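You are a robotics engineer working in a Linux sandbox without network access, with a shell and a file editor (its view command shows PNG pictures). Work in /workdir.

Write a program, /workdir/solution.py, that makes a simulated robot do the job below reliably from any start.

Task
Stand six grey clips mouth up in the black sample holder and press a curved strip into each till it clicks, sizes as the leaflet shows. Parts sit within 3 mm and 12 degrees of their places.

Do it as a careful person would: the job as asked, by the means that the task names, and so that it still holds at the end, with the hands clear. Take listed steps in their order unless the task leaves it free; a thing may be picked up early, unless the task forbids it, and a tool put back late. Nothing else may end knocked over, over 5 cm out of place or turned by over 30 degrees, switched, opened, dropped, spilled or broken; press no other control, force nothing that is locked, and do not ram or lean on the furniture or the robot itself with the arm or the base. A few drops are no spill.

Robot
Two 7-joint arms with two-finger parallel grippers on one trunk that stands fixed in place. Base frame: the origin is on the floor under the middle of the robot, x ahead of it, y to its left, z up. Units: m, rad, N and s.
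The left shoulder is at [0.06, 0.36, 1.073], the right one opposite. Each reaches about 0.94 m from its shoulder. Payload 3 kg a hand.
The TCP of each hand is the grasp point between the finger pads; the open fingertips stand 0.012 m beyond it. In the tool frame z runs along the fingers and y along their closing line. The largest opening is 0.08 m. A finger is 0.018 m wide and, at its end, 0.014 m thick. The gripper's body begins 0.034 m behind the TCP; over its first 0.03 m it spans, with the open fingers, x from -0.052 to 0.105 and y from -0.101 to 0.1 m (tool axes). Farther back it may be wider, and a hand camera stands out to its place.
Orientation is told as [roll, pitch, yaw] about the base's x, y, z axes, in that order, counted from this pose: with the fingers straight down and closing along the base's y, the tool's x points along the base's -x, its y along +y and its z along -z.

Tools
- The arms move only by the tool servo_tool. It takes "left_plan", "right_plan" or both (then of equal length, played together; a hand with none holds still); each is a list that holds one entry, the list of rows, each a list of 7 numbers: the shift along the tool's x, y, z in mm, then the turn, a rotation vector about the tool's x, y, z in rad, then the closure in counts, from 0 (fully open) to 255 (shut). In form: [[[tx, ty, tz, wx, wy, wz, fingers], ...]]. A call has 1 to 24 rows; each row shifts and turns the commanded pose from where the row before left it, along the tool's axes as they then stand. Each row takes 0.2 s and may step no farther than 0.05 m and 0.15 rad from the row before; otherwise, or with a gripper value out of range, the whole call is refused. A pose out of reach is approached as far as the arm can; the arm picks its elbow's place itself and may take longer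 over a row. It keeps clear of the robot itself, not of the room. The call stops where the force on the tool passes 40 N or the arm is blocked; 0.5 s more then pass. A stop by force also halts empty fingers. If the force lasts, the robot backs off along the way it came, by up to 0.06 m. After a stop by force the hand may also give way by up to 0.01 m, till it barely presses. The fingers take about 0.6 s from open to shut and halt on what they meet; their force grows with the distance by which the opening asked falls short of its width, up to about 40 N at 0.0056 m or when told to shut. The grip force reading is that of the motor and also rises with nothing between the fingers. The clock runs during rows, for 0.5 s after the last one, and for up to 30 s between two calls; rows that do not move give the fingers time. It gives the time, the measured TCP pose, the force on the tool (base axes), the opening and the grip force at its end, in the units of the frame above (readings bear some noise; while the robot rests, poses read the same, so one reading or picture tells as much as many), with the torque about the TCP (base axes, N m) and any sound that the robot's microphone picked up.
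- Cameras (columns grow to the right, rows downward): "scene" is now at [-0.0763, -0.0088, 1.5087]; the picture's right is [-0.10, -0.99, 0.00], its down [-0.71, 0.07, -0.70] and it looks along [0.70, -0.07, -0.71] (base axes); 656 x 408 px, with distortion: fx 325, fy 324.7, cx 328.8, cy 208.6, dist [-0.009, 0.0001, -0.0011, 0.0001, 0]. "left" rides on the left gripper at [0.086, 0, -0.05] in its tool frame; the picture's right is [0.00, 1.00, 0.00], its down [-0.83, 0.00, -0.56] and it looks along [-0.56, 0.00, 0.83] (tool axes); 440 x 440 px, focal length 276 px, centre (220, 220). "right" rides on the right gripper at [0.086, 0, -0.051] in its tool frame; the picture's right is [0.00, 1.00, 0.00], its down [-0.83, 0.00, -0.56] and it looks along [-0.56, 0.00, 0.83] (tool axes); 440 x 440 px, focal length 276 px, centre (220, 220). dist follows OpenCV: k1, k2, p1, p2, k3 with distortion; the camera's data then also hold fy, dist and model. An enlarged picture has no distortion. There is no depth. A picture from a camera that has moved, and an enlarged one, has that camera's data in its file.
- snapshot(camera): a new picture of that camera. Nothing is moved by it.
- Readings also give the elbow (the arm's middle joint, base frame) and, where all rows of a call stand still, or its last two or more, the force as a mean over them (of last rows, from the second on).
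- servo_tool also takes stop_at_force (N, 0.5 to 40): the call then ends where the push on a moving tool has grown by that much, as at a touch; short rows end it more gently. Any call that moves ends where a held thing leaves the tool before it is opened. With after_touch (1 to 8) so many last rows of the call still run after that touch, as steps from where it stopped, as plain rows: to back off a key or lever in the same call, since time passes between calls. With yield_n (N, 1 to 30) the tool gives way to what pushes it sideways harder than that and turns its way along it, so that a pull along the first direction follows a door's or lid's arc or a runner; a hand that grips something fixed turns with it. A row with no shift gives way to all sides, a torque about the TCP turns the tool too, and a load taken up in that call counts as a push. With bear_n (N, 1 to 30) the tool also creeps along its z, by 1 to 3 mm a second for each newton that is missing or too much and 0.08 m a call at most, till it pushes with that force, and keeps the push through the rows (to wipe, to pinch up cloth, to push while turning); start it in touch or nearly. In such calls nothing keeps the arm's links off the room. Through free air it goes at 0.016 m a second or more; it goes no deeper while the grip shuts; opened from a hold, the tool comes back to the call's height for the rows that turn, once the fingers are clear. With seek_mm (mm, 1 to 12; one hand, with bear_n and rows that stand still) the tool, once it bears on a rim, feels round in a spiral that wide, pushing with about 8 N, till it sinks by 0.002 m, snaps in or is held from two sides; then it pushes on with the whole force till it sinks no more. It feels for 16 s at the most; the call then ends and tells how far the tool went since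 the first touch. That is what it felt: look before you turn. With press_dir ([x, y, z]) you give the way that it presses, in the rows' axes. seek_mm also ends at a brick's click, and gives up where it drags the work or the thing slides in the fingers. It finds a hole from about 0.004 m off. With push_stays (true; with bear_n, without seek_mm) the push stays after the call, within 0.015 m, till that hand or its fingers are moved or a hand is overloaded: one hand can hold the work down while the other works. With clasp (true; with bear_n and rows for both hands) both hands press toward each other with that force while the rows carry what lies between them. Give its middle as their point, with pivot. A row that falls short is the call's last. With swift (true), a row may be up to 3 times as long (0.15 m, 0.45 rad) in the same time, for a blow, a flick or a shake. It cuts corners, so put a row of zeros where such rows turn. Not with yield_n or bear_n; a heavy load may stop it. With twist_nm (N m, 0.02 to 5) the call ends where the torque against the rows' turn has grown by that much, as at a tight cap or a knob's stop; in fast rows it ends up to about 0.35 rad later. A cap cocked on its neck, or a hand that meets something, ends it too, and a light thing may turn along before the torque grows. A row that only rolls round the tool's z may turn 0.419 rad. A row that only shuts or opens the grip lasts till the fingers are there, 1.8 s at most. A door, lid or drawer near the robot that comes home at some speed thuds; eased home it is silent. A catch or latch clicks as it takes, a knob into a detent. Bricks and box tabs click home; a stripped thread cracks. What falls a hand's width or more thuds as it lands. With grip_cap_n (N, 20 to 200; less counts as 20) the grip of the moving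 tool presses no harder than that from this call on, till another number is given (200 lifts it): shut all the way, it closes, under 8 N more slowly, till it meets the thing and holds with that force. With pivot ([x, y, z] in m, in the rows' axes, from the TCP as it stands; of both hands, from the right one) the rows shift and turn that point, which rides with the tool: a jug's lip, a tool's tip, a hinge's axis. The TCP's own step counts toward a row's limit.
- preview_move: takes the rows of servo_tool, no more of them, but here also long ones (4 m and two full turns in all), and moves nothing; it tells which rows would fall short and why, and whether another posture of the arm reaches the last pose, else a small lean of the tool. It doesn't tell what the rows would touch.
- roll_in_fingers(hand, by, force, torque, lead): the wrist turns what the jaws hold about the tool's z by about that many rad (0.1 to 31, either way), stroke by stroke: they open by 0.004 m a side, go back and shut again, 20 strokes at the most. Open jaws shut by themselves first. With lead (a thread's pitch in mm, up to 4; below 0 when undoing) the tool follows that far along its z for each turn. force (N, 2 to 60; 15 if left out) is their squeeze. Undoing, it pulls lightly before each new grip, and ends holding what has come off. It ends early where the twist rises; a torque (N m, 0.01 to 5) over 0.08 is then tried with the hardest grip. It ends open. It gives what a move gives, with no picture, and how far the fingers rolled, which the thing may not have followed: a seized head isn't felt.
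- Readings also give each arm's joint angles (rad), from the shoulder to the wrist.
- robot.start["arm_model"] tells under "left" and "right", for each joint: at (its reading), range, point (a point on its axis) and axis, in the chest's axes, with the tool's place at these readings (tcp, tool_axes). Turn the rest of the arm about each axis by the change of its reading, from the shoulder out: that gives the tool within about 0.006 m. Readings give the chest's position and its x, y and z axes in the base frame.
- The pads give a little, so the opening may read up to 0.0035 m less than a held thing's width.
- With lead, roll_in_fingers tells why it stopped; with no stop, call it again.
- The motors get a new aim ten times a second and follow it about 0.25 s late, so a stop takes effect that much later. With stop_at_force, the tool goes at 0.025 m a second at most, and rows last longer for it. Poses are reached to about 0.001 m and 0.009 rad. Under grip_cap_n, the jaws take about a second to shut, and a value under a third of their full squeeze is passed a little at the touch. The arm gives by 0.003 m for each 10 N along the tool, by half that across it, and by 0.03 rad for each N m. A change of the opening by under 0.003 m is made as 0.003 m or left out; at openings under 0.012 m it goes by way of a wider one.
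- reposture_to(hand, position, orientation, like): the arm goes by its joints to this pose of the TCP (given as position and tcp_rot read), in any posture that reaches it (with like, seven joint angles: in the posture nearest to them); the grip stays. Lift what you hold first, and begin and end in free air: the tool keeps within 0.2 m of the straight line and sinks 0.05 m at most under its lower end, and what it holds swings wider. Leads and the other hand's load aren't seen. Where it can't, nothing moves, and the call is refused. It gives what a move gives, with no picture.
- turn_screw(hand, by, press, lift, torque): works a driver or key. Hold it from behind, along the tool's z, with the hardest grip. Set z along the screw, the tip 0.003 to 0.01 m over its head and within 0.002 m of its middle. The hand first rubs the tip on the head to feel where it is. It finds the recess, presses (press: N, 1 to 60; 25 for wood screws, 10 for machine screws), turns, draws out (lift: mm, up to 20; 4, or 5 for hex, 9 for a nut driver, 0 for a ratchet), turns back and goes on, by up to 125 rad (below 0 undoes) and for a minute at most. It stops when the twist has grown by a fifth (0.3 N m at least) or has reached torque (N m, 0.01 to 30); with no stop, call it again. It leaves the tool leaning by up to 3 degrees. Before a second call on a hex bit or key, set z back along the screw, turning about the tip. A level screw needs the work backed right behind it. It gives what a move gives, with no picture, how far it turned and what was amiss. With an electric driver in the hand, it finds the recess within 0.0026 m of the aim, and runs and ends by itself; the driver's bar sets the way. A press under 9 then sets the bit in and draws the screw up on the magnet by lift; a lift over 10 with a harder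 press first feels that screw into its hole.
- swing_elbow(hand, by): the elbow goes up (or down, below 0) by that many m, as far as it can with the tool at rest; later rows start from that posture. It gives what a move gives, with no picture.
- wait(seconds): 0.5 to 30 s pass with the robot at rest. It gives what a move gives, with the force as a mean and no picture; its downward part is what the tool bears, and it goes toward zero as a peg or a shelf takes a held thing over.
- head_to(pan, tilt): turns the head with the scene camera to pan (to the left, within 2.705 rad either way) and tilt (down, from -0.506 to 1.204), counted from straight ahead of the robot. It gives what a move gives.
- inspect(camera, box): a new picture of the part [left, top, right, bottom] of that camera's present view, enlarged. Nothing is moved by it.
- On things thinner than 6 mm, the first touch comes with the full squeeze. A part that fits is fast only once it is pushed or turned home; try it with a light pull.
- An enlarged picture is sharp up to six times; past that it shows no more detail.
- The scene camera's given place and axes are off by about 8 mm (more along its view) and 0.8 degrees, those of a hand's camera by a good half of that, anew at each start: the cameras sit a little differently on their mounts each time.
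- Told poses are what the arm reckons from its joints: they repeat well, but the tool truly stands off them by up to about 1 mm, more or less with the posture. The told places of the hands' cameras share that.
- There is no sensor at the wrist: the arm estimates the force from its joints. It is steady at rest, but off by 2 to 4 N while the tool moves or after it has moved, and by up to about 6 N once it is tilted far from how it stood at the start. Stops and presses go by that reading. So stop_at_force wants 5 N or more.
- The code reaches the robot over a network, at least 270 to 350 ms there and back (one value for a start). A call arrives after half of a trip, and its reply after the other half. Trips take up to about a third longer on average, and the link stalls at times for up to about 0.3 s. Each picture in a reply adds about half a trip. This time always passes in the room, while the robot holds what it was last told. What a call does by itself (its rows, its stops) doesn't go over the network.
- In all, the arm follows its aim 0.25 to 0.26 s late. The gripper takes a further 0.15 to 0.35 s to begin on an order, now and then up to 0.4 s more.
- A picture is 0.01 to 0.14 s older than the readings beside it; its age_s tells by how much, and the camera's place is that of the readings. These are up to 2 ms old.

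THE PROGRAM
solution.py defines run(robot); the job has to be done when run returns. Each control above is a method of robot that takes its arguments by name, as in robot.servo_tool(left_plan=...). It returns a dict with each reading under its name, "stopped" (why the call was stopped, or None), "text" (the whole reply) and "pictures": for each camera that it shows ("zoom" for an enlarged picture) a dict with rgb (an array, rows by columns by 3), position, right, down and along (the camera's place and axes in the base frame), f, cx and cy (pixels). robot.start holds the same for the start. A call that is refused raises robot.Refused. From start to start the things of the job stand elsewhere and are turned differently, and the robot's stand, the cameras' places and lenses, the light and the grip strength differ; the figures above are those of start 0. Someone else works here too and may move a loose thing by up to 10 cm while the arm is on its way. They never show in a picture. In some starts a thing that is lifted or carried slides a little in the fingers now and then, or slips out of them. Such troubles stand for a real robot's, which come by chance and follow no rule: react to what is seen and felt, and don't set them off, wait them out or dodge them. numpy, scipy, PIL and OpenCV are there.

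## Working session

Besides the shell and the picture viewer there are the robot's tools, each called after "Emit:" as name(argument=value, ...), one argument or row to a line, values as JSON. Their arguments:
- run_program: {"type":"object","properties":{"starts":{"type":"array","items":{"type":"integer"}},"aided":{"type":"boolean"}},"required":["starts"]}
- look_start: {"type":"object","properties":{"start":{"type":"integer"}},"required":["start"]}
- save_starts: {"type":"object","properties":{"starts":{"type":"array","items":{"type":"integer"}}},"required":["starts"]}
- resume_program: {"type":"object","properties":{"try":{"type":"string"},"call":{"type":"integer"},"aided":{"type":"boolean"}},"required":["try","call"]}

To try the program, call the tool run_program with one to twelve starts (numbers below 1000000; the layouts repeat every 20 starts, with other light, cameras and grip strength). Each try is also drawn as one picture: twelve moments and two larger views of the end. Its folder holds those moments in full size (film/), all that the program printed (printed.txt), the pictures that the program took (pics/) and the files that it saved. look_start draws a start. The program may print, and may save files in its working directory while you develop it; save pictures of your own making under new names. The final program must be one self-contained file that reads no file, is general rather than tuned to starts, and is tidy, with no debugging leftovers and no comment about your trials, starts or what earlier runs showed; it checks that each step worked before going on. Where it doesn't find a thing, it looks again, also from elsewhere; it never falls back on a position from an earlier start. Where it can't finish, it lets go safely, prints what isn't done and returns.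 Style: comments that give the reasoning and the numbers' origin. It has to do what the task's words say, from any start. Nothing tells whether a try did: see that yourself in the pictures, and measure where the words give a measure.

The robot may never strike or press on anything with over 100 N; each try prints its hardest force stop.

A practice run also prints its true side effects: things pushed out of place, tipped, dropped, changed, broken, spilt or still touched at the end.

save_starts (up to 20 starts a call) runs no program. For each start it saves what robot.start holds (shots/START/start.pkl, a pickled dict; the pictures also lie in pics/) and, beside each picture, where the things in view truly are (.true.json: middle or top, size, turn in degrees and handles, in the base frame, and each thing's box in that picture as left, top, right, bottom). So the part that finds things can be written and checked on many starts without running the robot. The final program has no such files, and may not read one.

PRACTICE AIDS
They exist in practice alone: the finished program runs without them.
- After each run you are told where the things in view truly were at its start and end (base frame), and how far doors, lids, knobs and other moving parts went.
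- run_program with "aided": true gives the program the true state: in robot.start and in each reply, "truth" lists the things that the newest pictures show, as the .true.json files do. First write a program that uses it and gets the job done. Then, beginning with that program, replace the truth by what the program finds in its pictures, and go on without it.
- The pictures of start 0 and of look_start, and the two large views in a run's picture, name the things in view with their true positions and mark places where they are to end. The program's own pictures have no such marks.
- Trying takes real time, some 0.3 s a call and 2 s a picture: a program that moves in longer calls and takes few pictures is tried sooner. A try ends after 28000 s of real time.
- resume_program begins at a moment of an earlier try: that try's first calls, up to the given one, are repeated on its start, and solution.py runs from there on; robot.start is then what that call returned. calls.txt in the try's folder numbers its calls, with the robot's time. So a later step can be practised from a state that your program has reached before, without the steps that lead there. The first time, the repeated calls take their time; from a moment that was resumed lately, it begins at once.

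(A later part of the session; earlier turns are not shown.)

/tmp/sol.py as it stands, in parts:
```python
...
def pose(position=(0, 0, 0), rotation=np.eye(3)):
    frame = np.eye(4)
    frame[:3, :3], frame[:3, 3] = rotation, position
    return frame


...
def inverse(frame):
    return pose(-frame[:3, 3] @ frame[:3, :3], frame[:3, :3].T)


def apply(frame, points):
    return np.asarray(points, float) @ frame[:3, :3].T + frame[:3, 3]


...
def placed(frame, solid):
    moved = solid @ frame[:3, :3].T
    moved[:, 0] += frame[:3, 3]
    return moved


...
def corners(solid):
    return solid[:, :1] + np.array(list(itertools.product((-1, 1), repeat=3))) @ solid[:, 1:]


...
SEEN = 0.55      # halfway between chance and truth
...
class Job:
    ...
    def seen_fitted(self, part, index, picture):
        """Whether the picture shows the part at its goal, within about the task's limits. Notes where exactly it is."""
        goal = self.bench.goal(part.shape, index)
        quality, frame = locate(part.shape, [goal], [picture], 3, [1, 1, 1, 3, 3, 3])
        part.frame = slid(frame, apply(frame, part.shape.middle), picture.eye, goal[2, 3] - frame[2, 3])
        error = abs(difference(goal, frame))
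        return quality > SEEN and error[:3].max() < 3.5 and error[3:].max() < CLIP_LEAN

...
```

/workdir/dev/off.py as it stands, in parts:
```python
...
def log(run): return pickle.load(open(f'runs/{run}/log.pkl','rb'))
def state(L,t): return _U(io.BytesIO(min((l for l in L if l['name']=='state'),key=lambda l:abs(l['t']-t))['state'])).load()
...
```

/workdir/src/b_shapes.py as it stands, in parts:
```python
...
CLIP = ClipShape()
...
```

Emit:
resume_program(
  try="069_start128",
  call=243,
)

```text
start 128: the program ran to its end; ended at 1503 s after 889 calls; force stops 0; side effects: none; picture: runs/070_start128/film.png
truly, at the start (base frame, m): upright grey clip middle [0.541, -0.285, 0.747], turned -68.0 degrees; upright grey clip middle [0.599, -0.101, 0.747], turned -76.0 degrees; upright grey clip middle [0.57, 0.005, 0.755], turned 178.0 degrees; upright grey clip middle [0.643, -0.23, 0.747], turned -172.0 degrees; upright grey clip middle [0.506, -0.294, 0.747], turned -69.0 degrees; upright grey clip middle [0.562, -0.133, 0.755], turned 169.0 degrees; short sample strip middle [0.662, -0.154, 0.762], turned -90.0 degrees; short sample strip middle [0.662, -0.046, 0.762], turned -90.0 degrees; medium sample strip middle [0.667, -0.19, 0.765], turned -90.0 degrees; medium sample strip middle [0.667, -0.082, 0.765], turned -90.0 degrees; long sample strip middle [0.675, -0.01, 0.768], turned -90.0 degrees; long sample strip middle [0.675, -0.118, 0.768], turned -90.0 degrees; ink pad middle [0.36, -0.598, 0.828], turned -180.0 degrees; white sample box lid flap middle [0.445, 0.16, 0.741], turned to 0.0 degrees (shut 90.0, open 0.0); white sample box lid middle [0.445, 0.256, 0.741], turned to 0.0 degrees (shut 90.0, open 0.0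); white sample box right lid wing middle [0.329, 0.252, 0.741], turned to 0.0 degrees (shut 90.0, open 0.0)
truly, at the end (base frame, m): upright grey clip middle [0.56, -0.154, 0.755], turned -90.0 degrees; upright grey clip middle [0.561, -0.082, 0.755], turned -90.0 degrees; upright grey clip middle [0.56, -0.009, 0.755], turned -90.0 degrees; upright grey clip middle [0.56, -0.118, 0.755], turned -90.0 degrees; upright grey clip middle [0.56, -0.045, 0.755], turned -90.0 degrees; short sample strip middle [0.567, -0.009, 0.766], turned -90.0 degrees; short sample strip middle [0.567, -0.045, 0.766], turned -90.0 degrees; medium sample strip middle [0.575, -0.082, 0.768], turned -90.0 degrees; medium sample strip middle [0.477, -0.108, 0.742], turned 94.0 degrees; long sample strip middle [0.675, -0.01, 0.768], turned -90.0 degrees; long sample strip middle [0.675, -0.118, 0.768], turned -90.0 degrees; white sample box lid flap middle [0.445, 0.16, 0.741], turned to 0.0 degrees (shut 90.0, open 0.0); leaflet middle [0.794, -0.13, 0.873], turned -90.0 degrees; white sample box middle [0.445, 0.462, 0.741], turned -180.0 degrees; white sample box back wall middle [0.445, 0.356, 0.741], turned to -0.0 degrees (shut 90.0, open 0.0); white sample box right side middle [0.319, 0.462, 0.741], turned to 0.0 degrees (shut 90.0, open 0.0)
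truly, parts that move: white sample box lid flap turns from 90 (shut) to 0 (open) degrees: 0 at the start, 0 to 0 on the way, 0 at the end; white sample box lid turns from 90 (shut) to 0 (open) degrees: 0 at the start, 0 to 0 on the way, 0 at the end; white sample box right lid wing turns from 90 (shut) to 0 (open) degrees: 0 at the start, 0 to 0 on the way, 0 at the end; white sample box back wall turns from 90 (shut) to 0 (open) degrees: -0 at the start, -0 to -0 on the way, -0 at the end; white sample box right side turns from 90 (shut) to 0 (open) degrees: 0 at the start, 0 to 0 on the way, 0 at the end; white sample box right back ear turns from 90 (shut) to 0 (open) degrees: 0 at the start, 0 to 0 on the way, 0 at the end; white sample box left lid wing turns from 90 (shut) to 0 (open) degrees: 0 at the start, 0 to 0 on the way, 0 at the end
Setback with the short strip for place 1: injected
Setback with the short strip for place 2: there is no free way for the hand
Setback with the medium strip for place 3: injected
Setback with the medium strip for place 4: injected
Setback with the medium strip for place 4: no medium strip is found that the hand can take
Setback with the medium strip for place 4: no medium strip is found that the hand can take
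Setback with the medium strip for place 4: no medium strip is found that the hand can take
Setback with the medium strip for place 4: no medium strip is found that the hand can take
Setback with the medium strip for place 4: no medium strip is found that the hand can take
Setback with the medium strip for place 4: no medium strip is found that the hand can take
Setback with the medium strip for place 4: no medium strip is found that the hand can take
Setback with the medium strip for place 4: no medium strip is found that the hand can take
Setback with the medium strip for place 4: no medium strip is found that the hand can take
Setback with the medium strip for place 4: no medium strip is found that the hand can take
Setback with the medium strip for place 4: no medium strip is found that the hand can take
Setback with the medium strip for place 4: no medium strip is found that the hand can take
Setback with the medium strip for place 4: no medium strip is found that the hand can take
Setback with the medium strip for place 4: no medium strip is found that the hand can take
```

```bash
cd /workdir; cat > dev/s.sh <<'EOF'
#!/bin/sh
# usage: s.sh RUN [lines]: the moves of a dev run in short
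grep -E "INJECT|SETBACK|examine|next_move|nudge|ABORT|passed|SHORT|CONTACT|seen_fitted.*strip" runs/$1/out.txt | awk '/INJECT|SETBACK/{f=1} f' | sed -E 's/examine -> \[[^]]*\] =>/  SEEN/; s/next_move -> .*slack/  MOVE/; s/\([0-9.]*s\)//; s/([0-9]\.[0-9])[0-9]+/\1/g; s/ +/ /g; s/stopped in row//; s/the commanded pose.*//; s/seen_fitted -> (True|False)([^q]*)q.*/FITTED \1\2/; s/ rival.*//' | cut -c1-150 | head -${2:-80}
EOF
chmod +x dev/s.sh; dev/s.sh 070_start128 50
```

```text
 336.4 INJECT drop at [-46.4 39.9 5. ]
 339.4 SETBACK injected q 0.9
 360.8 SEEN short strip at [506.6 -61.6 744.8] up=[ 0.9 -0.0 -0.3 ] yaw=172 q=0.8/124
 360.8 MOVE 1.5: w=7.4 pick [ 657.0 -154.1 773.7 0.3 -5. -0. ] to GOAL 
 410.8 FITTED True short strip 0 
 410.8 MOVE 0.0: w=7.4 pick [495.9 -60.4 754. 174.4 33.3 0.8] to [ 431.6 -299.8 763.1 -30.0 -76. -0. ] 
 450.8 SETBACK there is no free way for the hand q 0.9
 460.4 SETBACK the right arm was stopped:  21 (right hand): the held thing left the tool; 
 481.9 SEEN short strip at [ 502.8 -178.1 744.8] up=[ 0.9 -0.0 -0.3] yaw=53 q=0.9/125
 481.9 MOVE 1.5: NONE 
 481.9 MOVE 0: w=7.4 pick [ 510.2 -167.7 754.4 234.7 -10.6 -0.4] to [ 478.8 -255.9 753.4 -0.0 -15. 0. ] 
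 545.0 SEEN short strip at [ 491.4 -256.7 744.8] up=[ 0.9 -0. -0.2] yaw=-180 q=0.9/140
 545.0 MOVE 1.5: w=7.4 pick [ 504.8 -256.6 753.3 0.2 44.1 -0.0] to [ 429.9 -248.8 762.9 -30.0 -76. -0. ] 
 606.5 SEEN short strip at [ 433.0 -252.0 740.9] up=[-0.9 -0. 0.3] yaw=-30 q=0.8/116
 606.5 MOVE 1.5: w=7.4 pick [ 434.9 -253.1 752.5 -30.1 0. -0. ] to [ 494.3 -255.9 752.5 -0.0 0. 0. ] 
 654.9 SEEN short strip at [ 491.1 -257.3 740.9] up=[-0.9 -0. 0.3] yaw=-0 q=0.9/130
 654.9 MOVE 1.5: w=7.4 pick [ 500.0 -257.3 753.2 -0.1 43.7 -0. ] to GOAL 
 703.1 FITTED True short strip 1 
 703.1 MOVE 0.0: w=7.4 pick [657.6 -82.1 773.8 0.3 -5. -0. ] to GOAL 
 721.0 INJECT drop at [-59.2 -11.2 8.0]
 724.1 SETBACK injected q 0.9
 748.7 SEEN medium strip at [436.5 -62.7 742.8] up=[-0. 1. -0.] yaw=130 q=0.8/153
 748.7 MOVE 1.5: w=7.4 pick [ 658.2 -190.1 773.0 0.3 3. -0. ] to GOAL 
 798.6 FITTED True medium strip 2 
 798.6 MOVE 0.0: w=46.2 pick [437.6 -63.4 753.3 -19.4 44. -0. ] to [432.0 43.8 742.8 -0.0 -46. -0. ] 
 824.2 INJECT drop at [ -47.6 -113.2 29.9]
 828.1 SETBACK injected q 0.8
 882.5 SEEN medium strip at [ 515.0 -190.9 748.2] up=[ 0.9 0. -0.2] yaw=64 q=0.9/342
 882.5 MOVE 1.5: w=7.4 pick [ 523.3 -173.8 762.9 64.1 36.2 -0.0] to [ 474.5 -105.9 776.6 -0.0 -64. 0. ] 
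 950.0 SEEN medium strip at [ 475.6 -108.8 741.6] up=[-0.8 0. 0.5 ] yaw=-176 q=0.9/167
 950.0 MOVE 1.5: NONE 
 950.0 MOVE 0: NONE 
 950.0 nudge_for -> medium strip at [ 475.6 -108.8 741.6] up=[-0.8 0. 0.5 ] yaw=-176 None 
 950.0 SETBACK no medium strip is found that the hand can take q 0.9/167
 989.2 SEEN medium strip at [ 475.3 -109. 741.6] up=[-0.8 0. 0.5 ] yaw=-176 q=0.9/160
 989.2 MOVE 3.0: NONE 
 989.2 MOVE 0: NONE 
 989.2 nudge_for -> medium strip at [ 475.3 -109. 741.6] up=[-0.8 0. 0.5 ] yaw=-176 None 
 989.2 SETBACK no medium strip is found that the hand can take q 0.9/160
1030.4 SEEN medium strip at [ 475.3 -109.1 741.6] up=[-0.8 0. 0.5 ] yaw=-176 q=0.9/166
1030.4 MOVE 4.5: NONE 
1030.4 MOVE 0: NONE 
1030.4 nudge_for -> medium strip at [ 475.3 -109.1 741.6] up=[-0.8 0. 0.5 ] yaw=-176 None 
1030.4 SETBACK no medium strip is found that the hand can take q 0.9/165
1073.8 SEEN medium strip at [ 475.6 -108.9 741.6] up=[-0.8 0. 0.5 ] yaw=-176 q=0.9/163
1073.8 MOVE 4.5: NONE 
1073.8 MOVE 0: NONE 
1073.8 nudge_for -> medium strip at [ 475.6 -108.9 741.6] up=[-0.8 0. 0.5 ] yaw=-176 None 
1073.8 SETBACK no medium strip is found that the hand can take q 0.9/163
1117.5 SEEN medium strip at [ 475.7 -108.9 741.6] up=[-0.8 0. 0.5 ] yaw=-176 q=0.9/170
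```

```bash
cd /workdir; awk '($1>=410.8 && $1<=461) || ($1>=882.5 && $1<=951)' runs/070_start128/out.txt | grep -v "grey_patches\|read_r\|align\|== STEP" | cut -c1-210 | awk 'NR<=70'
```

```text
 410.8 seen_fitted -> True short strip 0 q=0.84 [ 0.91  0.28  0.   -0.22 -1.83  0.06] (0.0s)
 410.8 unreachable [445. -56. 869. 180.   2.   0.]
 410.8 unreachable [445. -54. 869. 210.   2.   0.]
 410.8 unreachable [ 445. -131.  869.  180.    2.    0.]
 410.8 unreachable [445.  21. 869. 210.   2.   0.]
 410.8 unreachable [ 445. -157.  869.  150.    2.    0.]
 410.8 unreachable [ 445. -232.  869.  150.    2.    0.]
 410.8 unreachable [ 445. -307.  869.  150.    2.    0.]
 410.8 unreachable [445. -56. 869. 180.   2.   0.]
 410.8 unreachable [445. -54. 869. 210.   2.   0.]
 410.8 unreachable [445. -82. 869. 150.   2.   0.]
 410.8 unreachable [ 445. -131.  869.  180.    2.    0.]
 410.8 unreachable [445.  21. 869. 210.   2.   0.]
 410.8 unreachable [ 445. -157.  869.  150.    2.    0.]
 410.8 unreachable [ 445. -232.  869.  150.    2.    0.]
 410.8 unreachable [ 445. -307.  869.  150.    2.    0.]
 410.8 unreachable [445. -56. 869. 180.   2.   0.]
 410.8 unreachable [445. -54. 869. 210.   2.   0.]
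 410.8 unreachable [ 445. -107.  869.  150.    2.    0.]
 410.8 unreachable [ 445. -131.  869.  180.    2.    0.]
 410.8 unreachable [445.  21. 869. 210.   2.   0.]
 410.8 unreachable [ 445. -182.  869.  150.    2.    0.]
 410.8 unreachable [ 445. -257.  869.  150.    2.    0.]
 410.8 unreachable [ 445. -332.  869.  150.    2.    0.]
 410.8 unreachable [450.  23. 869. 210. -36.   0.]
 410.8 unreachable [450.  23. 869. 210. -36.   0.]
 410.8 unreachable [450.  23. 869. 210. -36.   0.]
 410.8 unreachable [430. -56. 869.  -0. -76.   0.]
 410.8 unreachable [ 430. -131.  869.   -0.  -76.    0.]
 410.8 unreachable [432. -62. 869.  30. -76.  -0.]
 410.8 unreachable [432.  13. 869.  30. -76.  -0.]
 410.8 unreachable [ 432. -150.  869.  -30.  -76.   -0.]
 410.8 unreachable [ 432. -225.  869.  -30.  -76.   -0.]
 410.8 next_move -> short strip at [506.67 -61.68 744.87] up=[ 0.95 -0.01 -0.3 ] yaw=172 slack 0.0: w=7.4 pick [495.9  -60.45 754.   174.47  33.35   0.88] to [ 431.61 -299.8   763.12  -30.06  -76.     -0.  ] (1
 448.0 STOP right [495.3 -64.1 755.6] [-2.6  0.  -1.9]  the force on the tool changed by as much as was asked; the comma
 448.0 lower -> 14.4/16.0 F=[-2.6  0.  -1.9] (0.0s)
 450.8 pick -> q=0.92 [507.31 -65.21 744.87] w=6.6 dev [-0.1   0.   -2.02  0.   -0.24  0.  ] j [0.759, 0.534, -0.178, 2.238, -1.772, 0.302, -0.698] (0.1s)
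 450.8 carry short strip tip height 35 legs [3, 2]
 450.8 SETBACK there is no free way for the hand q 0.92
 454.9 carry short strip tip height 32 legs [3, 1]
 460.4 STOP right [ 503.1 -193.4  783.2] [-1.5 -0.3  1.1] : the held thing left the tool; the commanded pose is now the mea
 460.4 SETBACK the right arm was stopped: stopped in row 21 (right hand): the held thing left the tool; the commanded pose is now the measured one q 0.92
 882.5 examine -> [ 514.36 -190.65  744.17] => medium strip at [ 515.09 -190.98  748.28] up=[ 0.97  0.   -0.23] yaw=64 q=0.92/342 rival 177 n=4 (29.2s)
 882.5 unreachable [ 500. -181.  869.  180.   -3.   -0.]
 882.5 next_move -> medium strip at [ 515.09 -190.98  748.28] up=[ 0.97  0.   -0.23] yaw=64 slack 1.5: w=7.4 pick [ 523.34 -173.87  762.95   64.15   36.26   -0.08] to [ 474.56 -105.95  776.67   -0.06  -64.     
 905.9 lower -> 15.0/15.6 F=[-1.9 -0.2  0.8] (0.0s)
 908.7 pick -> q=0.98 [ 513.53 -192.    748.28] w=6.3 dev [ 0.12  0.   -0.42  0.   -0.04  0.  ] j [1.567, 1.269, -1.148, 1.932, 0.766, 1.285, -1.131] (0.1s)
 908.7 carry medium strip tip height 68 legs [3, 1]
 918.4 STOP right [ 473.5 -106.2  774.4] [-2.6  0.2 -0.2] : the force on the tool changed by as much as was asked; the comm
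 918.4 lower -> 14.0/20.0 F=[-2.6  0.2 -0.2] foot [-58.8   11.65 -10.28] (0.0s)
 927.2 swing_elbow -> (400, [1.258, 0.375, -0.641, 2.424, 0.51, 0.463, 0.187]) (0.0s)
 950.0 examine -> [ 481.6  -107.32  744.17] => medium strip at [ 475.63 -108.85  741.64] up=[-0.86  0.    0.5 ] yaw=-176 q=0.95/167 rival 60 n=2 (4.4s)
 950.0 next_move -> medium strip at [ 475.63 -108.85  741.64] up=[-0.86  0.    0.5 ] yaw=-176 slack 1.5: NONE (8.0s)
 950.0 next_move -> medium strip at [ 475.63 -108.85  741.64] up=[-0.86  0.    0.5 ] yaw=-176 slack 0: NONE (3.4s)
 950.0 nudge_for -> medium strip at [ 475.63 -108.85  741.64] up=[-0.86  0.    0.5 ] yaw=-176 None (0.0s)
 950.0 SETBACK no medium strip is found that the hand can take q 0.95/167 rival 69 n=2
```

```bash
cd /workdir; cat dev/off.py | head -30; ls runs/070_start128/film
```

```text
# offline helpers: exec(open('dev/off.py').read())
import glob,pickle,io,base64,time
for f in sorted(glob.glob('src/[a-z]_*.py')): exec(open(f).read())
np.set_printoptions(precision=2,suppress=True,linewidth=200)
class _U(pickle.Unpickler):
    def persistent_load(self,k): return SHAPES[k[1]] if k[0]=='shape' else None if k[0]=='robot' else globals()[k[1]]
def log(run): return pickle.load(open(f'runs/{run}/log.pkl','rb'))
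def state(L,t): return _U(io.BytesIO(min((l for l in L if l['name']=='state'),key=lambda l:abs(l['t']-t))['state'])).load()
def pic(l):
    p=Picture.__new__(Picture); p.told,p.frame,p.focal,p.centre,p.rgb,p.blockers,p.maps=l["told"],l['frame'],l['focal'],l['centre'],l['rgb'].astype(np.float32),l['blockers'],{}; p.known=NOTHING; return p
00_0s.png
01_50s.png
02_88s.png
03_152s.png
04_240s.png
05_367s.png
06_504s.png
07_690s.png
08_850s.png
09_1062s.png
10_1260s.png
11_1503s.png
```

```bash
cd /workdir; python3 - <<'EOF'
import cv2,glob
f=sorted(glob.glob('runs/070_start128/film/*.png'))[-1]
im=cv2.imread(f); print(im.shape); cv2.imwrite('pics/m.png',im)
EOF
```

```text
(400, 640, 3)
```

View /workdir/pics/m.png

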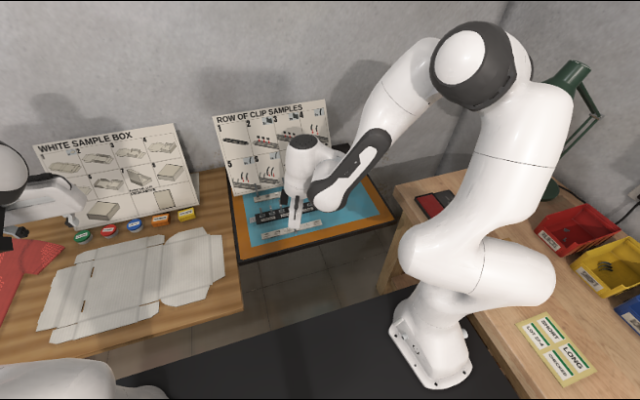

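```bash
cd /workdir; cat > /tmp/t.py <<'EOF'
exec(open('dev/off.py').read())
L=log('070_start128'); J=state(L,951); B=J.bench
print('limits',B.limits,'height',B.height,B.holder[:3,3])
c=corners(placed(inverse(B.holder),B.fixtures))
for b in c[[0,9,11,12,18,19]]: print(b.min(0),b.max(0))
print([(p.shape.name,p.socket,apply(inverse(B.holder),p.middle)) for p in B.parts if p.shape is not CLIP])
l=[l for l in L if l['name']=='examine' and 935<l['t']<951]
cv2.imwrite('pics/m.png',np.hstack([cv2.resize(e['rgb'][::-1,::-1,::-1],(450,450)) for e in l]))
EOF
python3 /tmp/t.py
```

```text
limits [[-156.92 -371.11]
 [ 137.35  190.08]] height 739.1724715037508 [559.31 -99.93 747.17]
[ -25.5 -116.    -8. ] [ 19.5 116.    0. ]
[ -4.7 124.   -4. ] [  4.7 134.    0. ]
[ -97.43 -108.62   -8.01] [-72.63 107.47  -1.99]
[-91.    78.8   -2.01] [-79.72 100.04   3.79]
[  79.84 -108.78   -8.  ] [109.45 108.42  -2.  ]
[89.93 82.49 -2.  ] [98.03 97.15  5.  ]
[('long strip', None, array([112.35,  89.95,  22.15])), ('long strip', None, array([113.15, -18.04,  22.15])), ('short strip', 0, array([ 5.98, 90.35, 18.09])), ('medium strip', 2, array([11.15, 17.69, 21.18])), ('short strip', 1, array([ 6.2 , 54.39, 18.1 ]))]
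```

View /workdir/pics/m.png

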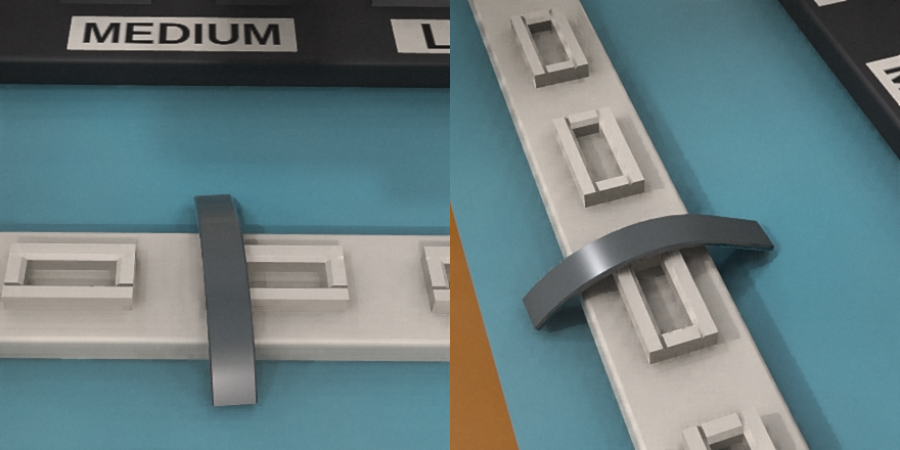

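```bash
cd /workdir; wc -l src/*.py; cat src/a_geometry.py src/b_shapes.py
```

```text
  165 src/a_geometry.py
  210 src/b_shapes.py
  246 src/c_vision.py
  178 src/d_arm.py
  220 src/e_bench.py
  230 src/f_worker.py
  176 src/g_survey.py
  192 src/h_plan.py
  285 src/i_job.py
 1902 total
"""Stand six clips in the sample holder and press a curved strip into each.

The right arm does the work. The head camera finds the mat; the hand camera finds the holder, the racks and the
parts, by fitting their edges in enlarged pictures. The parts go together with half a millimetre of play or less,
which is under the arm's and the camera's errors. So a held part is measured against its socket in one picture,
its height is taken by touch, and the last bit of the way is felt.

Each step is checked by the grip's width, by a picture or by the click. After a setback the parts are looked for
anew, and one that has fallen over is tipped back by quarter turns.

Lengths are in mm, angles in degrees and forces in N. Frames are told in the robot's base frame.
"""

import collections
import contextlib
import copy
import heapq
import itertools

import cv2
import numpy as np
from scipy.spatial.transform import Rotation

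UP = np.array([0.0, 0.0, 1.0])


class Setback(Exception):
    """A step has not worked. It may work after a fresh look."""


# ---------------------------------------------------------------------------
# Poses: 4 x 4 matrices
# ---------------------------------------------------------------------------

def pose(position=(0, 0, 0), rotation=np.eye(3)):
    frame = np.eye(4)
    frame[:3, :3], frame[:3, 3] = rotation, position
    return frame


def turn(x=0.0, y=0.0, z=0.0):
    """The rotation matrix of a rotation vector in degrees."""
    return cv2.Rodrigues(np.radians(np.array([x, y, z], float)))[0]


def inverse(frame):
    return pose(-frame[:3, 3] @ frame[:3, :3], frame[:3, :3].T)


def apply(frame, points):
    return np.asarray(points, float) @ frame[:3, :3].T + frame[:3, 3]


def nudged(frame, change):
    """The frame shifted along and turned about its own axes by six numbers."""
    return frame @ pose(change[:3], turn(*change[3:]))


def turned(frame, pivot, angles):
    """The frame turned about a point by a rotation vector, both in its own axes."""
    return frame @ pose(pivot, turn(*angles)) @ pose(-pivot)


def raised(frame, height):
    return pose(height * UP) @ frame


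def difference(frame, other):
    """The six numbers that nudge frame onto other."""
    change = inverse(frame) @ other
    return np.r_[change[:3, 3], Rotation.from_matrix(change[:3, :3]).as_rotvec(degrees=True)]


def distance_between(frame, other):
    return np.linalg.norm((other - frame)[:3, 3])


def angle_between(frame, other):
    return np.linalg.norm(difference(frame, other)[3:])


def unit(vectors):
    return vectors / np.maximum(np.linalg.norm(vectors, axis=-1, keepdims=True), 1e-9)


def heading(vector):
    return np.degrees(np.arctan2(vector[1], vector[0]))


def wrapped(angle):
    return (angle + 180) % 360 - 180


def robust_solve(residuals, start, spread, noise, rounds=3):
    """Gauss-Newton with Cauchy weights, so that stray edges hardly count. The spread ties each unknown to zero."""
    values, spread = np.array(start, float), np.asarray(spread, float)
    steps = np.eye(len(values)) * 0.01
    for _ in range(rounds):
        errors = residuals(values)
        slopes = np.column_stack([(residuals(values + step) - errors) / 0.01 for step in steps])
        scale = max(noise, 1.5 * np.median(abs(errors)))  # the median's estimate of a standard deviation
        weighted = slopes.T / (scale ** 2 + errors ** 2)
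        values -= np.linalg.solve(weighted @ slopes + np.diag(spread ** -2),
                                  weighted @ errors + values / spread ** 2)
    return values


# ---------------------------------------------------------------------------
# Solids: arrays of boxes, each box as its middle and three half edges
# ---------------------------------------------------------------------------

def boxes(*spans):
    """The solid of boxes that span (x0, x1, y0, y1, z0, z1)."""
    limits = np.array(spans, float).reshape(-1, 3, 2)
    halves = abs(limits[..., 1] - limits[..., 0]) / 2
    return np.concatenate([limits.mean(2)[:, None], halves[:, :, None] * np.eye(3)], axis=1)


NOTHING = boxes()


def placed(frame, solid):
    moved = solid @ frame[:3, :3].T
    moved[:, 0] += frame[:3, 3]
    return moved


def grown(solid, margin):
    return np.concatenate([solid[:, :1], solid[:, 1:] + margin * unit(solid[:, 1:])], axis=1)


def corners(solid):
    return solid[:, :1] + np.array(list(itertools.product((-1, 1), repeat=3))) @ solid[:, 1:]


def box_coordinates(points, solid):
    """Each point in each box's own measure, which runs from -1 to 1 inside the box. The axes are [xyz, box, point]."""
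    scaled = (solid[:, 1:] / (solid[:, 1:] ** 2).sum(2, keepdims=True)).transpose(1, 0, 2)
    return scaled @ points.T - (scaled * solid[:, 0]).sum(2, keepdims=True)


def inside(points, solid):
    return (abs(box_coordinates(points, solid)) < 1).all(0).any(0)


def in_sight(points, eye, solid):
    """Which points are seen from the eye past the solid (the slab test). Grazing it by 0.03 mm hides nothing."""
    start = box_coordinates(points, solid).astype(np.float32)
    slowness = 1 / (box_coordinates(eye[None], solid).astype(np.float32) - start + np.float32(1e-9))
    centre, half = -start * slowness, abs(slowness)
    crossed = np.minimum((centre + half).min(0), 1) - np.maximum((centre - half).max(0), 0)
    return crossed.max(0, initial=0) * np.linalg.norm(eye - points, axis=1) < 0.03


def clearance(one, other, enough=12.0):
    """The least gap between two solids, up to enough, by their separating axes; it errs on the low side."""
    apart = abs(one[:, None, 0] - other[:, 0]) - abs(one[:, None, 1:]).sum(2) - abs(other[:, 1:]).sum(1)
    near, close = np.nonzero(apart.max(2) < enough)
    a, b = one[near], other[close]
    crossed = np.cross(a[:, 1:, None], b[:, None, 1:]).reshape(-1, 9, 3)
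    axes = unit(np.concatenate([a[:, 1:], b[:, 1:], crossed], axis=1))
    spans = abs(np.concatenate([a[:, :1] - b[:, :1], a[:, 1:], b[:, 1:]], axis=1) @ axes.transpose(0, 2, 1))
    return (spans[:, 0] - spans[:, 1:].sum(1)).max(1).min(initial=enough)


# ---------------------------------------------------------------------------
# The things' shapes, measured in enlarged pictures from several sides
# ---------------------------------------------------------------------------

# A way to grip a part: the closing line, the width, points (one per square mm) that the pads can press on,
# how far up from the fingertips the hold must reach, and the squeeze. A strip is pushed home by the pads' friction,
# so that takes the full squeeze; from end to end it would spring out under more than the gripper's least.
Pinch = collections.namedtuple('Pinch', 'line width touch depth squeeze', defaults=[2.0, 40])

CLIP_LEAN = 10    # a clip has 1 mm of play in its socket, so a strip's weight can tilt it this far
STRIP_SEAT = 1.0  # height of a strip's end in its clip after the click
OVERBALANCE = 12  # degrees; three times the error of a strip's seen pose


class Shape:
    """Points and tangents along a thing's edges, and the solid that it fills."""

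    def __init__(self, points, tangents, solid=NOTHING):
        self.points, self.tangents, self.solid, self.hull = points, tangents, solid, solid
        self.middle = (points.min(0) + points.max(0)) / 2
        self.radius = np.linalg.norm(points - self.middle, axis=1).max()

    def edges(self, eye):
        seen = in_sight(self.points, eye, self.solid)
        return self.points[seen], self.tangents[seen]


def along_lines(lines, spacing):
    """Points and tangents along the (start, end) lines."""
    points, tangents = [], []
    for start, end in np.array(lines, float):
        count = max(1, int(np.linalg.norm(end - start) / spacing))
        points.append(start + np.outer((np.arange(count) + 0.5) / count, end - start))
        tangents.append(np.tile(unit(end - start), (count, 1)))
    return np.vstack(points), np.vstack(tangents)


def box_edges(spacing, *spans):
    """Points, tangents and solid of boxes put together. An edge has one or three quarters round it filled."""
    solid, signs = boxes(*spans), list(itertools.product((-1, 1), repeat=2))
    lines = []
    for box, axis, (a, b) in itertools.product(solid, range(3), signs):
        half, second, third = np.roll(box[1:], axis, axis=0)
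        lines.append(box[0] + a * second + b * third + [-half, half])
    points, tangents = along_lines(lines, spacing)
    filled = sum(inside(points + 0.07 * (a * np.roll(tangents, 1, 1) + b * np.roll(tangents, 2, 1)), solid)
                 for a, b in signs)
    return points[filled % 2 == 1], tangents[filled % 2 == 1], solid


def mirrored(*spans):
    return [span for x0, x1, *rest in spans for span in ((x0, x1, *rest), (-x1, -x0, *rest))]


class ClipShape(Shape):
    """The origin is under the foot, x runs along the clip, z up to its mouth; the slotted face looks to -y.

    Clips and strips both have:
      pinches     the ways to grip it; the first is the one to fit it with
      grip_point  where the pads sit for that
      free_foot   how much must stay bare under the fingers: the socket's or the clip's height, and a gap
      twist       how far it may turn between the pads
      rests       (quarter turns still needed, side up) for each way in which it can lie
      fall        how far it may be let fall onto a rest
      doubles     the moves after which it looks nearly the same: turned over, or slid along its arc
    """

    name, size = 'clip', np.array([14.4, 4.4, 13.9])
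    grip_point, free_foot, twist, fall = np.array([0, 0, 13.5]), 7.3, 20, 0.0
    rests = [(0, UP), *[(1, side * axis) for axis in np.eye(3)[:2] for side in (-1, 1)], (2, -UP)]

    def __init__(self):
        super().__init__(*box_edges(
            0.5,
            *mirrored((5.87, 7.2, -2.2, 2.2, 0, 13.9),           # end posts
                      (3.85, 4.6, -1.72, 1.72, 0.55, 13.35),     # guides of the strip
                      (4.6, 5.87, -1.63, 1.63, 0.17, 1.43),      # bridges between them
                      (4.6, 5.87, -1.63, 1.63, 12.47, 13.73),
                      (2.17, 3.85, -1.72, -0.95, 1.94, 11.96)),  # outer ribs
            (-1.23, 1.23, -1.72, -0.95, 1.94, 11.96),            # middle rib
            (-3.85, 3.85, -1.72, -0.95, 11.96, 13.22),           # bars over and under the slots
            (-3.85, 3.85, -1.72, -0.95, 0.68, 1.94),
            (-3.85, 3.85, -0.95, 1.72, 0.68, 1.46),              # floor
            (-3.85, 3.85, 0.95, 1.72, 4.7, 9.77)))               # band across the back
        self.hull = boxes((-7.2, 7.2, -2.2, 2.2, 0, 13.9))
        self.doubles = [turned(turned(pose(), self.middle, (0, quarters, 0)), self.middle, (0, 0, half))
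                        for quarters in range(0, 360, 90) for half in (0, 180)][1:]
        cells = np.mgrid[-6.5:7, -1.5:2, 0.45:13.9].reshape(3, -1).T
        self.pinches = [Pinch(-axis, width, np.unique(cells + np.outer((self.middle - cells) @ axis, axis), axis=0))
                        for axis, width in zip(np.eye(3), self.size)]


class StripShape(Shape):
    """A straight foot and an arc. The origin is at the foot's end, z runs up it, the arc bends to +x.

    Lying with its arch up, it can be gripped for fitting at once. From an edge it is tipped onto that rest; the pads
    then reach below it, so it has to fall the last bit. On its arch it rocks and can't be held from end to end,
    so it is stood on one end, a little past its balance, and left to topple. The heel is its lowest outer corner.
    """

    WIDTH, THICKNESS, STRAIGHT, BEVEL = 7.4, 1.2, 12.0, 0.3
    grip_point, free_foot, twist, fall = np.array([2.2, 0, 22.0]), 15.8, 0, 10.0

    def __init__(self, name, bend_radius, sweep, heel=(0, 0, 0)):
        self.name, self.bend_radius, self.sweep = name, bend_radius, sweep
        self.length = self.STRAIGHT + bend_radius * np.radians(sweep)
        middle, tangent, normal = self.profile((np.arange(8) + 0.5) / 8 * self.length)
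        side = np.array([0.0, 1.0, 0.0])
        across = np.tile(side * self.WIDTH / 2, (8, 1))
        super().__init__(np.vstack([middle + across, middle - across]), np.vstack([tangent, tangent]),
                         np.stack([middle, normal * self.THICKNESS / 2, across, tangent * self.length / 16], 1))
        line = self.profile(np.linspace(0, self.length, int(2 * self.length)))[0]
        chord = line[-1] - heel
        midway, bulge = heel + chord / 2, np.cross(unit(chord), side)
        # By its edges; or, once it has fallen on an edge, from end to end or by its faces. There the arc spans
        # the flat pad (9 mm to each side), and the height of that span adds to the width.
        spine, bow = np.outer(np.linspace(-3.6, 3.6, 24), side), 9 ** 2 / (2 * bend_radius)
        points, _, normals = self.profile(np.arange(self.STRAIGHT + 3, self.length, 7))
        self.pinches = [Pinch(side, self.WIDTH, line),
                        Pinch(unit(chord), np.linalg.norm(chord) + 0.8, midway + spine, 4.0, 20),
                        Pinch(np.array([1.0, 0, 0]), self.THICKNESS, np.mgrid[0:1, -3:4, 0.5:12].reshape(3, -1).T),
                        *[Pinch(normal, self.THICKNESS + bow, point - normal * bow / 2 + spine, 4.0)
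                          for point, normal in zip(points, normals)]]
        self.rests = [(0, bulge), (1, side), (1, -side), (2, -bulge)]
        # For each end: the side up with which it topples over that end, and a point to hold, near the other end.
        self.topples = [(turn(y=sign * OVERBALANCE) @ unit(line.mean(0) - end), hold)
                        for sign, end, hold in ((-1, heel, line[-14]), (1, line[-1], line[14]))]
        centre = np.array([bend_radius, 0, self.STRAIGHT])
        self.doubles = [turned(turned(pose(), midway, half * bulge), centre, (0, slide, 0))
                        for half in (0, 180) for slide in range(-24, 25, 12)]
        # The room under it, once it is fitted and perhaps leans over with its clip.
        pieces = np.vstack([corners(placed(pose(rotation=turn(y=lean)), self.solid)) for lean in (0, CLIP_LEAN)])
        self.eaves = boxes(*[(low[0], high[0], low[1], high[1], -10, low[2] + self.THICKNESS)
                             for low, high in zip(pieces.min(1), pieces.max(1))])

    def profile(self, lengths):
        """The middle line's points, tangents and outward normals at lengths from the foot."""
        bend = np.maximum(lengths - self.STRAIGHT, 0) / self.bend_radius
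        sin, cos, zero = np.sin(bend), np.cos(bend), np.zeros_like(bend)
        rise = np.minimum(lengths, self.STRAIGHT) + self.bend_radius * sin
        return np.c_[self.bend_radius * (1 - cos), zero, rise], np.c_[sin, zero, cos], np.c_[-cos, zero, sin]

    def edges(self, eye):
        """The outline from the eye: the outermost corners of each cross section and of both ends."""
        half_width, half_thick, across = self.WIDTH / 2, self.THICKNESS / 2, np.array([0.0, 1.0, 0.0])
        middle, tangent, normal = self.profile(np.arange(0.6, self.length - 0.5, 0.5))
        corners = np.array([(a * (half_width - cut), b * (half_thick - self.BEVEL + cut))
                            for a in (-1, 1) for b in (-1, 1) for cut in (0, self.BEVEL)])
        section = corners[None, :, :1] * across + corners[None, :, 1:] * normal[:, None]
        sideways = np.einsum('ijk,ik->ij', section, np.cross(tangent, eye - middle))
        rows = np.arange(len(middle))
        points = [middle + section[rows, pick(sideways, axis=1)] for pick in (np.argmin, np.argmax)]
        tangents = [tangent, tangent]
        for end, way, face, outward in zip(*self.profile(np.array([0, self.length])), (-1, 1)):
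            side = -np.sign((eye - end) @ face) * np.sign((eye - end) @ way * outward)
            points.append(end + side * half_thick * face + np.outer(np.linspace(-2.8, 2.8, 16), across))
            tangents.append(np.tile(across, (16, 1)))
        return np.vstack(points), np.vstack(tangents)


class PairShape(StripShape):
    """A strip that has clicked into its clip, in the strip's frame. It is handled by the strip's free part."""

    def __init__(self, strip):
        heel = (-CLIP.size[1] / 2, 0, -STRIP_SEAT)
        super().__init__(strip.name + ' with its clip', strip.bend_radius, strip.sweep, heel)
        self.clip = pose(-STRIP_SEAT * UP, turn(z=-90))
        self.hull = np.vstack([self.solid, placed(self.clip, CLIP.hull)])
        by_edges, by_ends, _, _, *by_faces = self.pinches
        free = by_edges.touch[:, 2] > self.free_foot
        self.pinches = [by_edges._replace(touch=by_edges.touch[free]), by_ends, *by_faces]

    def edges(self, eye):
        strip, strip_tangents = super().edges(eye)
        clip, clip_tangents = CLIP.edges(apply(inverse(self.clip), eye))
        clip, clip_tangents = apply(self.clip, clip), clip_tangents @ self.clip[:3, :3].T
        seen = np.r_[in_sight(strip, eye, self.hull[-1:]), in_sight(clip, eye, self.solid)]
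        return np.vstack([strip, clip])[seen], np.vstack([strip_tangents, clip_tangents])[seen]


CLIP = ClipShape()
STRIPS = [StripShape('short strip', 22.5, 66), StripShape('medium strip', 27.7, 80),
          StripShape('long strip', 33.8, 98)]
PAIRS = [PairShape(strip) for strip in STRIPS]
SHAPES = [CLIP, *STRIPS, *PAIRS]

# The leaflet's order: all clips from left to right, then two short, two medium and two long strips.
STEPS = [(CLIP, index) for index in range(6)] + [(STRIPS[index // 2], index) for index in range(6)]

# Holder and racks: the origin is on top of the plate amid the row of six, y runs along the row.
# The holder has a tab at each end, and its hull takes in the screw heads on them.
ROW = 90.0 - 36.0 * np.arange(6)
HOLDER_HEIGHT, RACK_HEIGHT, SOCKET_HEIGHT = 8.0, 6.0, 5.8
SOCKETS = [(-5.6, 5.6, y - 10.6, y + 10.6, 0, SOCKET_HEIGHT) for y in ROW]
SOCKET = Shape(*box_edges(0.7, (-5.6, 5.6, -10.6, 10.6, 0, SOCKET_HEIGHT)))
HOLDER = Shape(*box_edges(2.0, (-25.5, 19.5, -116, 116, -HOLDER_HEIGHT, 0), *SOCKETS,
                          (-12, 12, 116, 139, -HOLDER_HEIGHT, -4), (-12, 12, -139, -116, -HOLDER_HEIGHT, -4)))
HOLDER.hull = np.vstack([HOLDER.solid, boxes((-4.7, 4.7, 124, 134, -4, 0), (-4.7, 4.7, -134, -124, -4, 0))])
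CLIP_RACK = Shape(*box_edges(2.0, (-12, 12, -108, 108, -RACK_HEIGHT, 0), *SOCKETS))
STRIP_RACK = Shape(*box_edges(2.0, (-14, 14, -108.5, 108.5, -RACK_HEIGHT, 0),
                              *[(-4, 4, y - 7.3, y + 7.3, 0, 7) for y in ROW]))


def resting(shape, up, spot):
    """The frame of a part that rests on the spot with this side up."""
    rotation = Rotation.align_vectors([UP], [up])[0].as_matrix()
    middle = rotation @ shape.middle
    return pose(spot - [middle[0], middle[1], (corners(shape.hull) @ up).min()], rotation)
```

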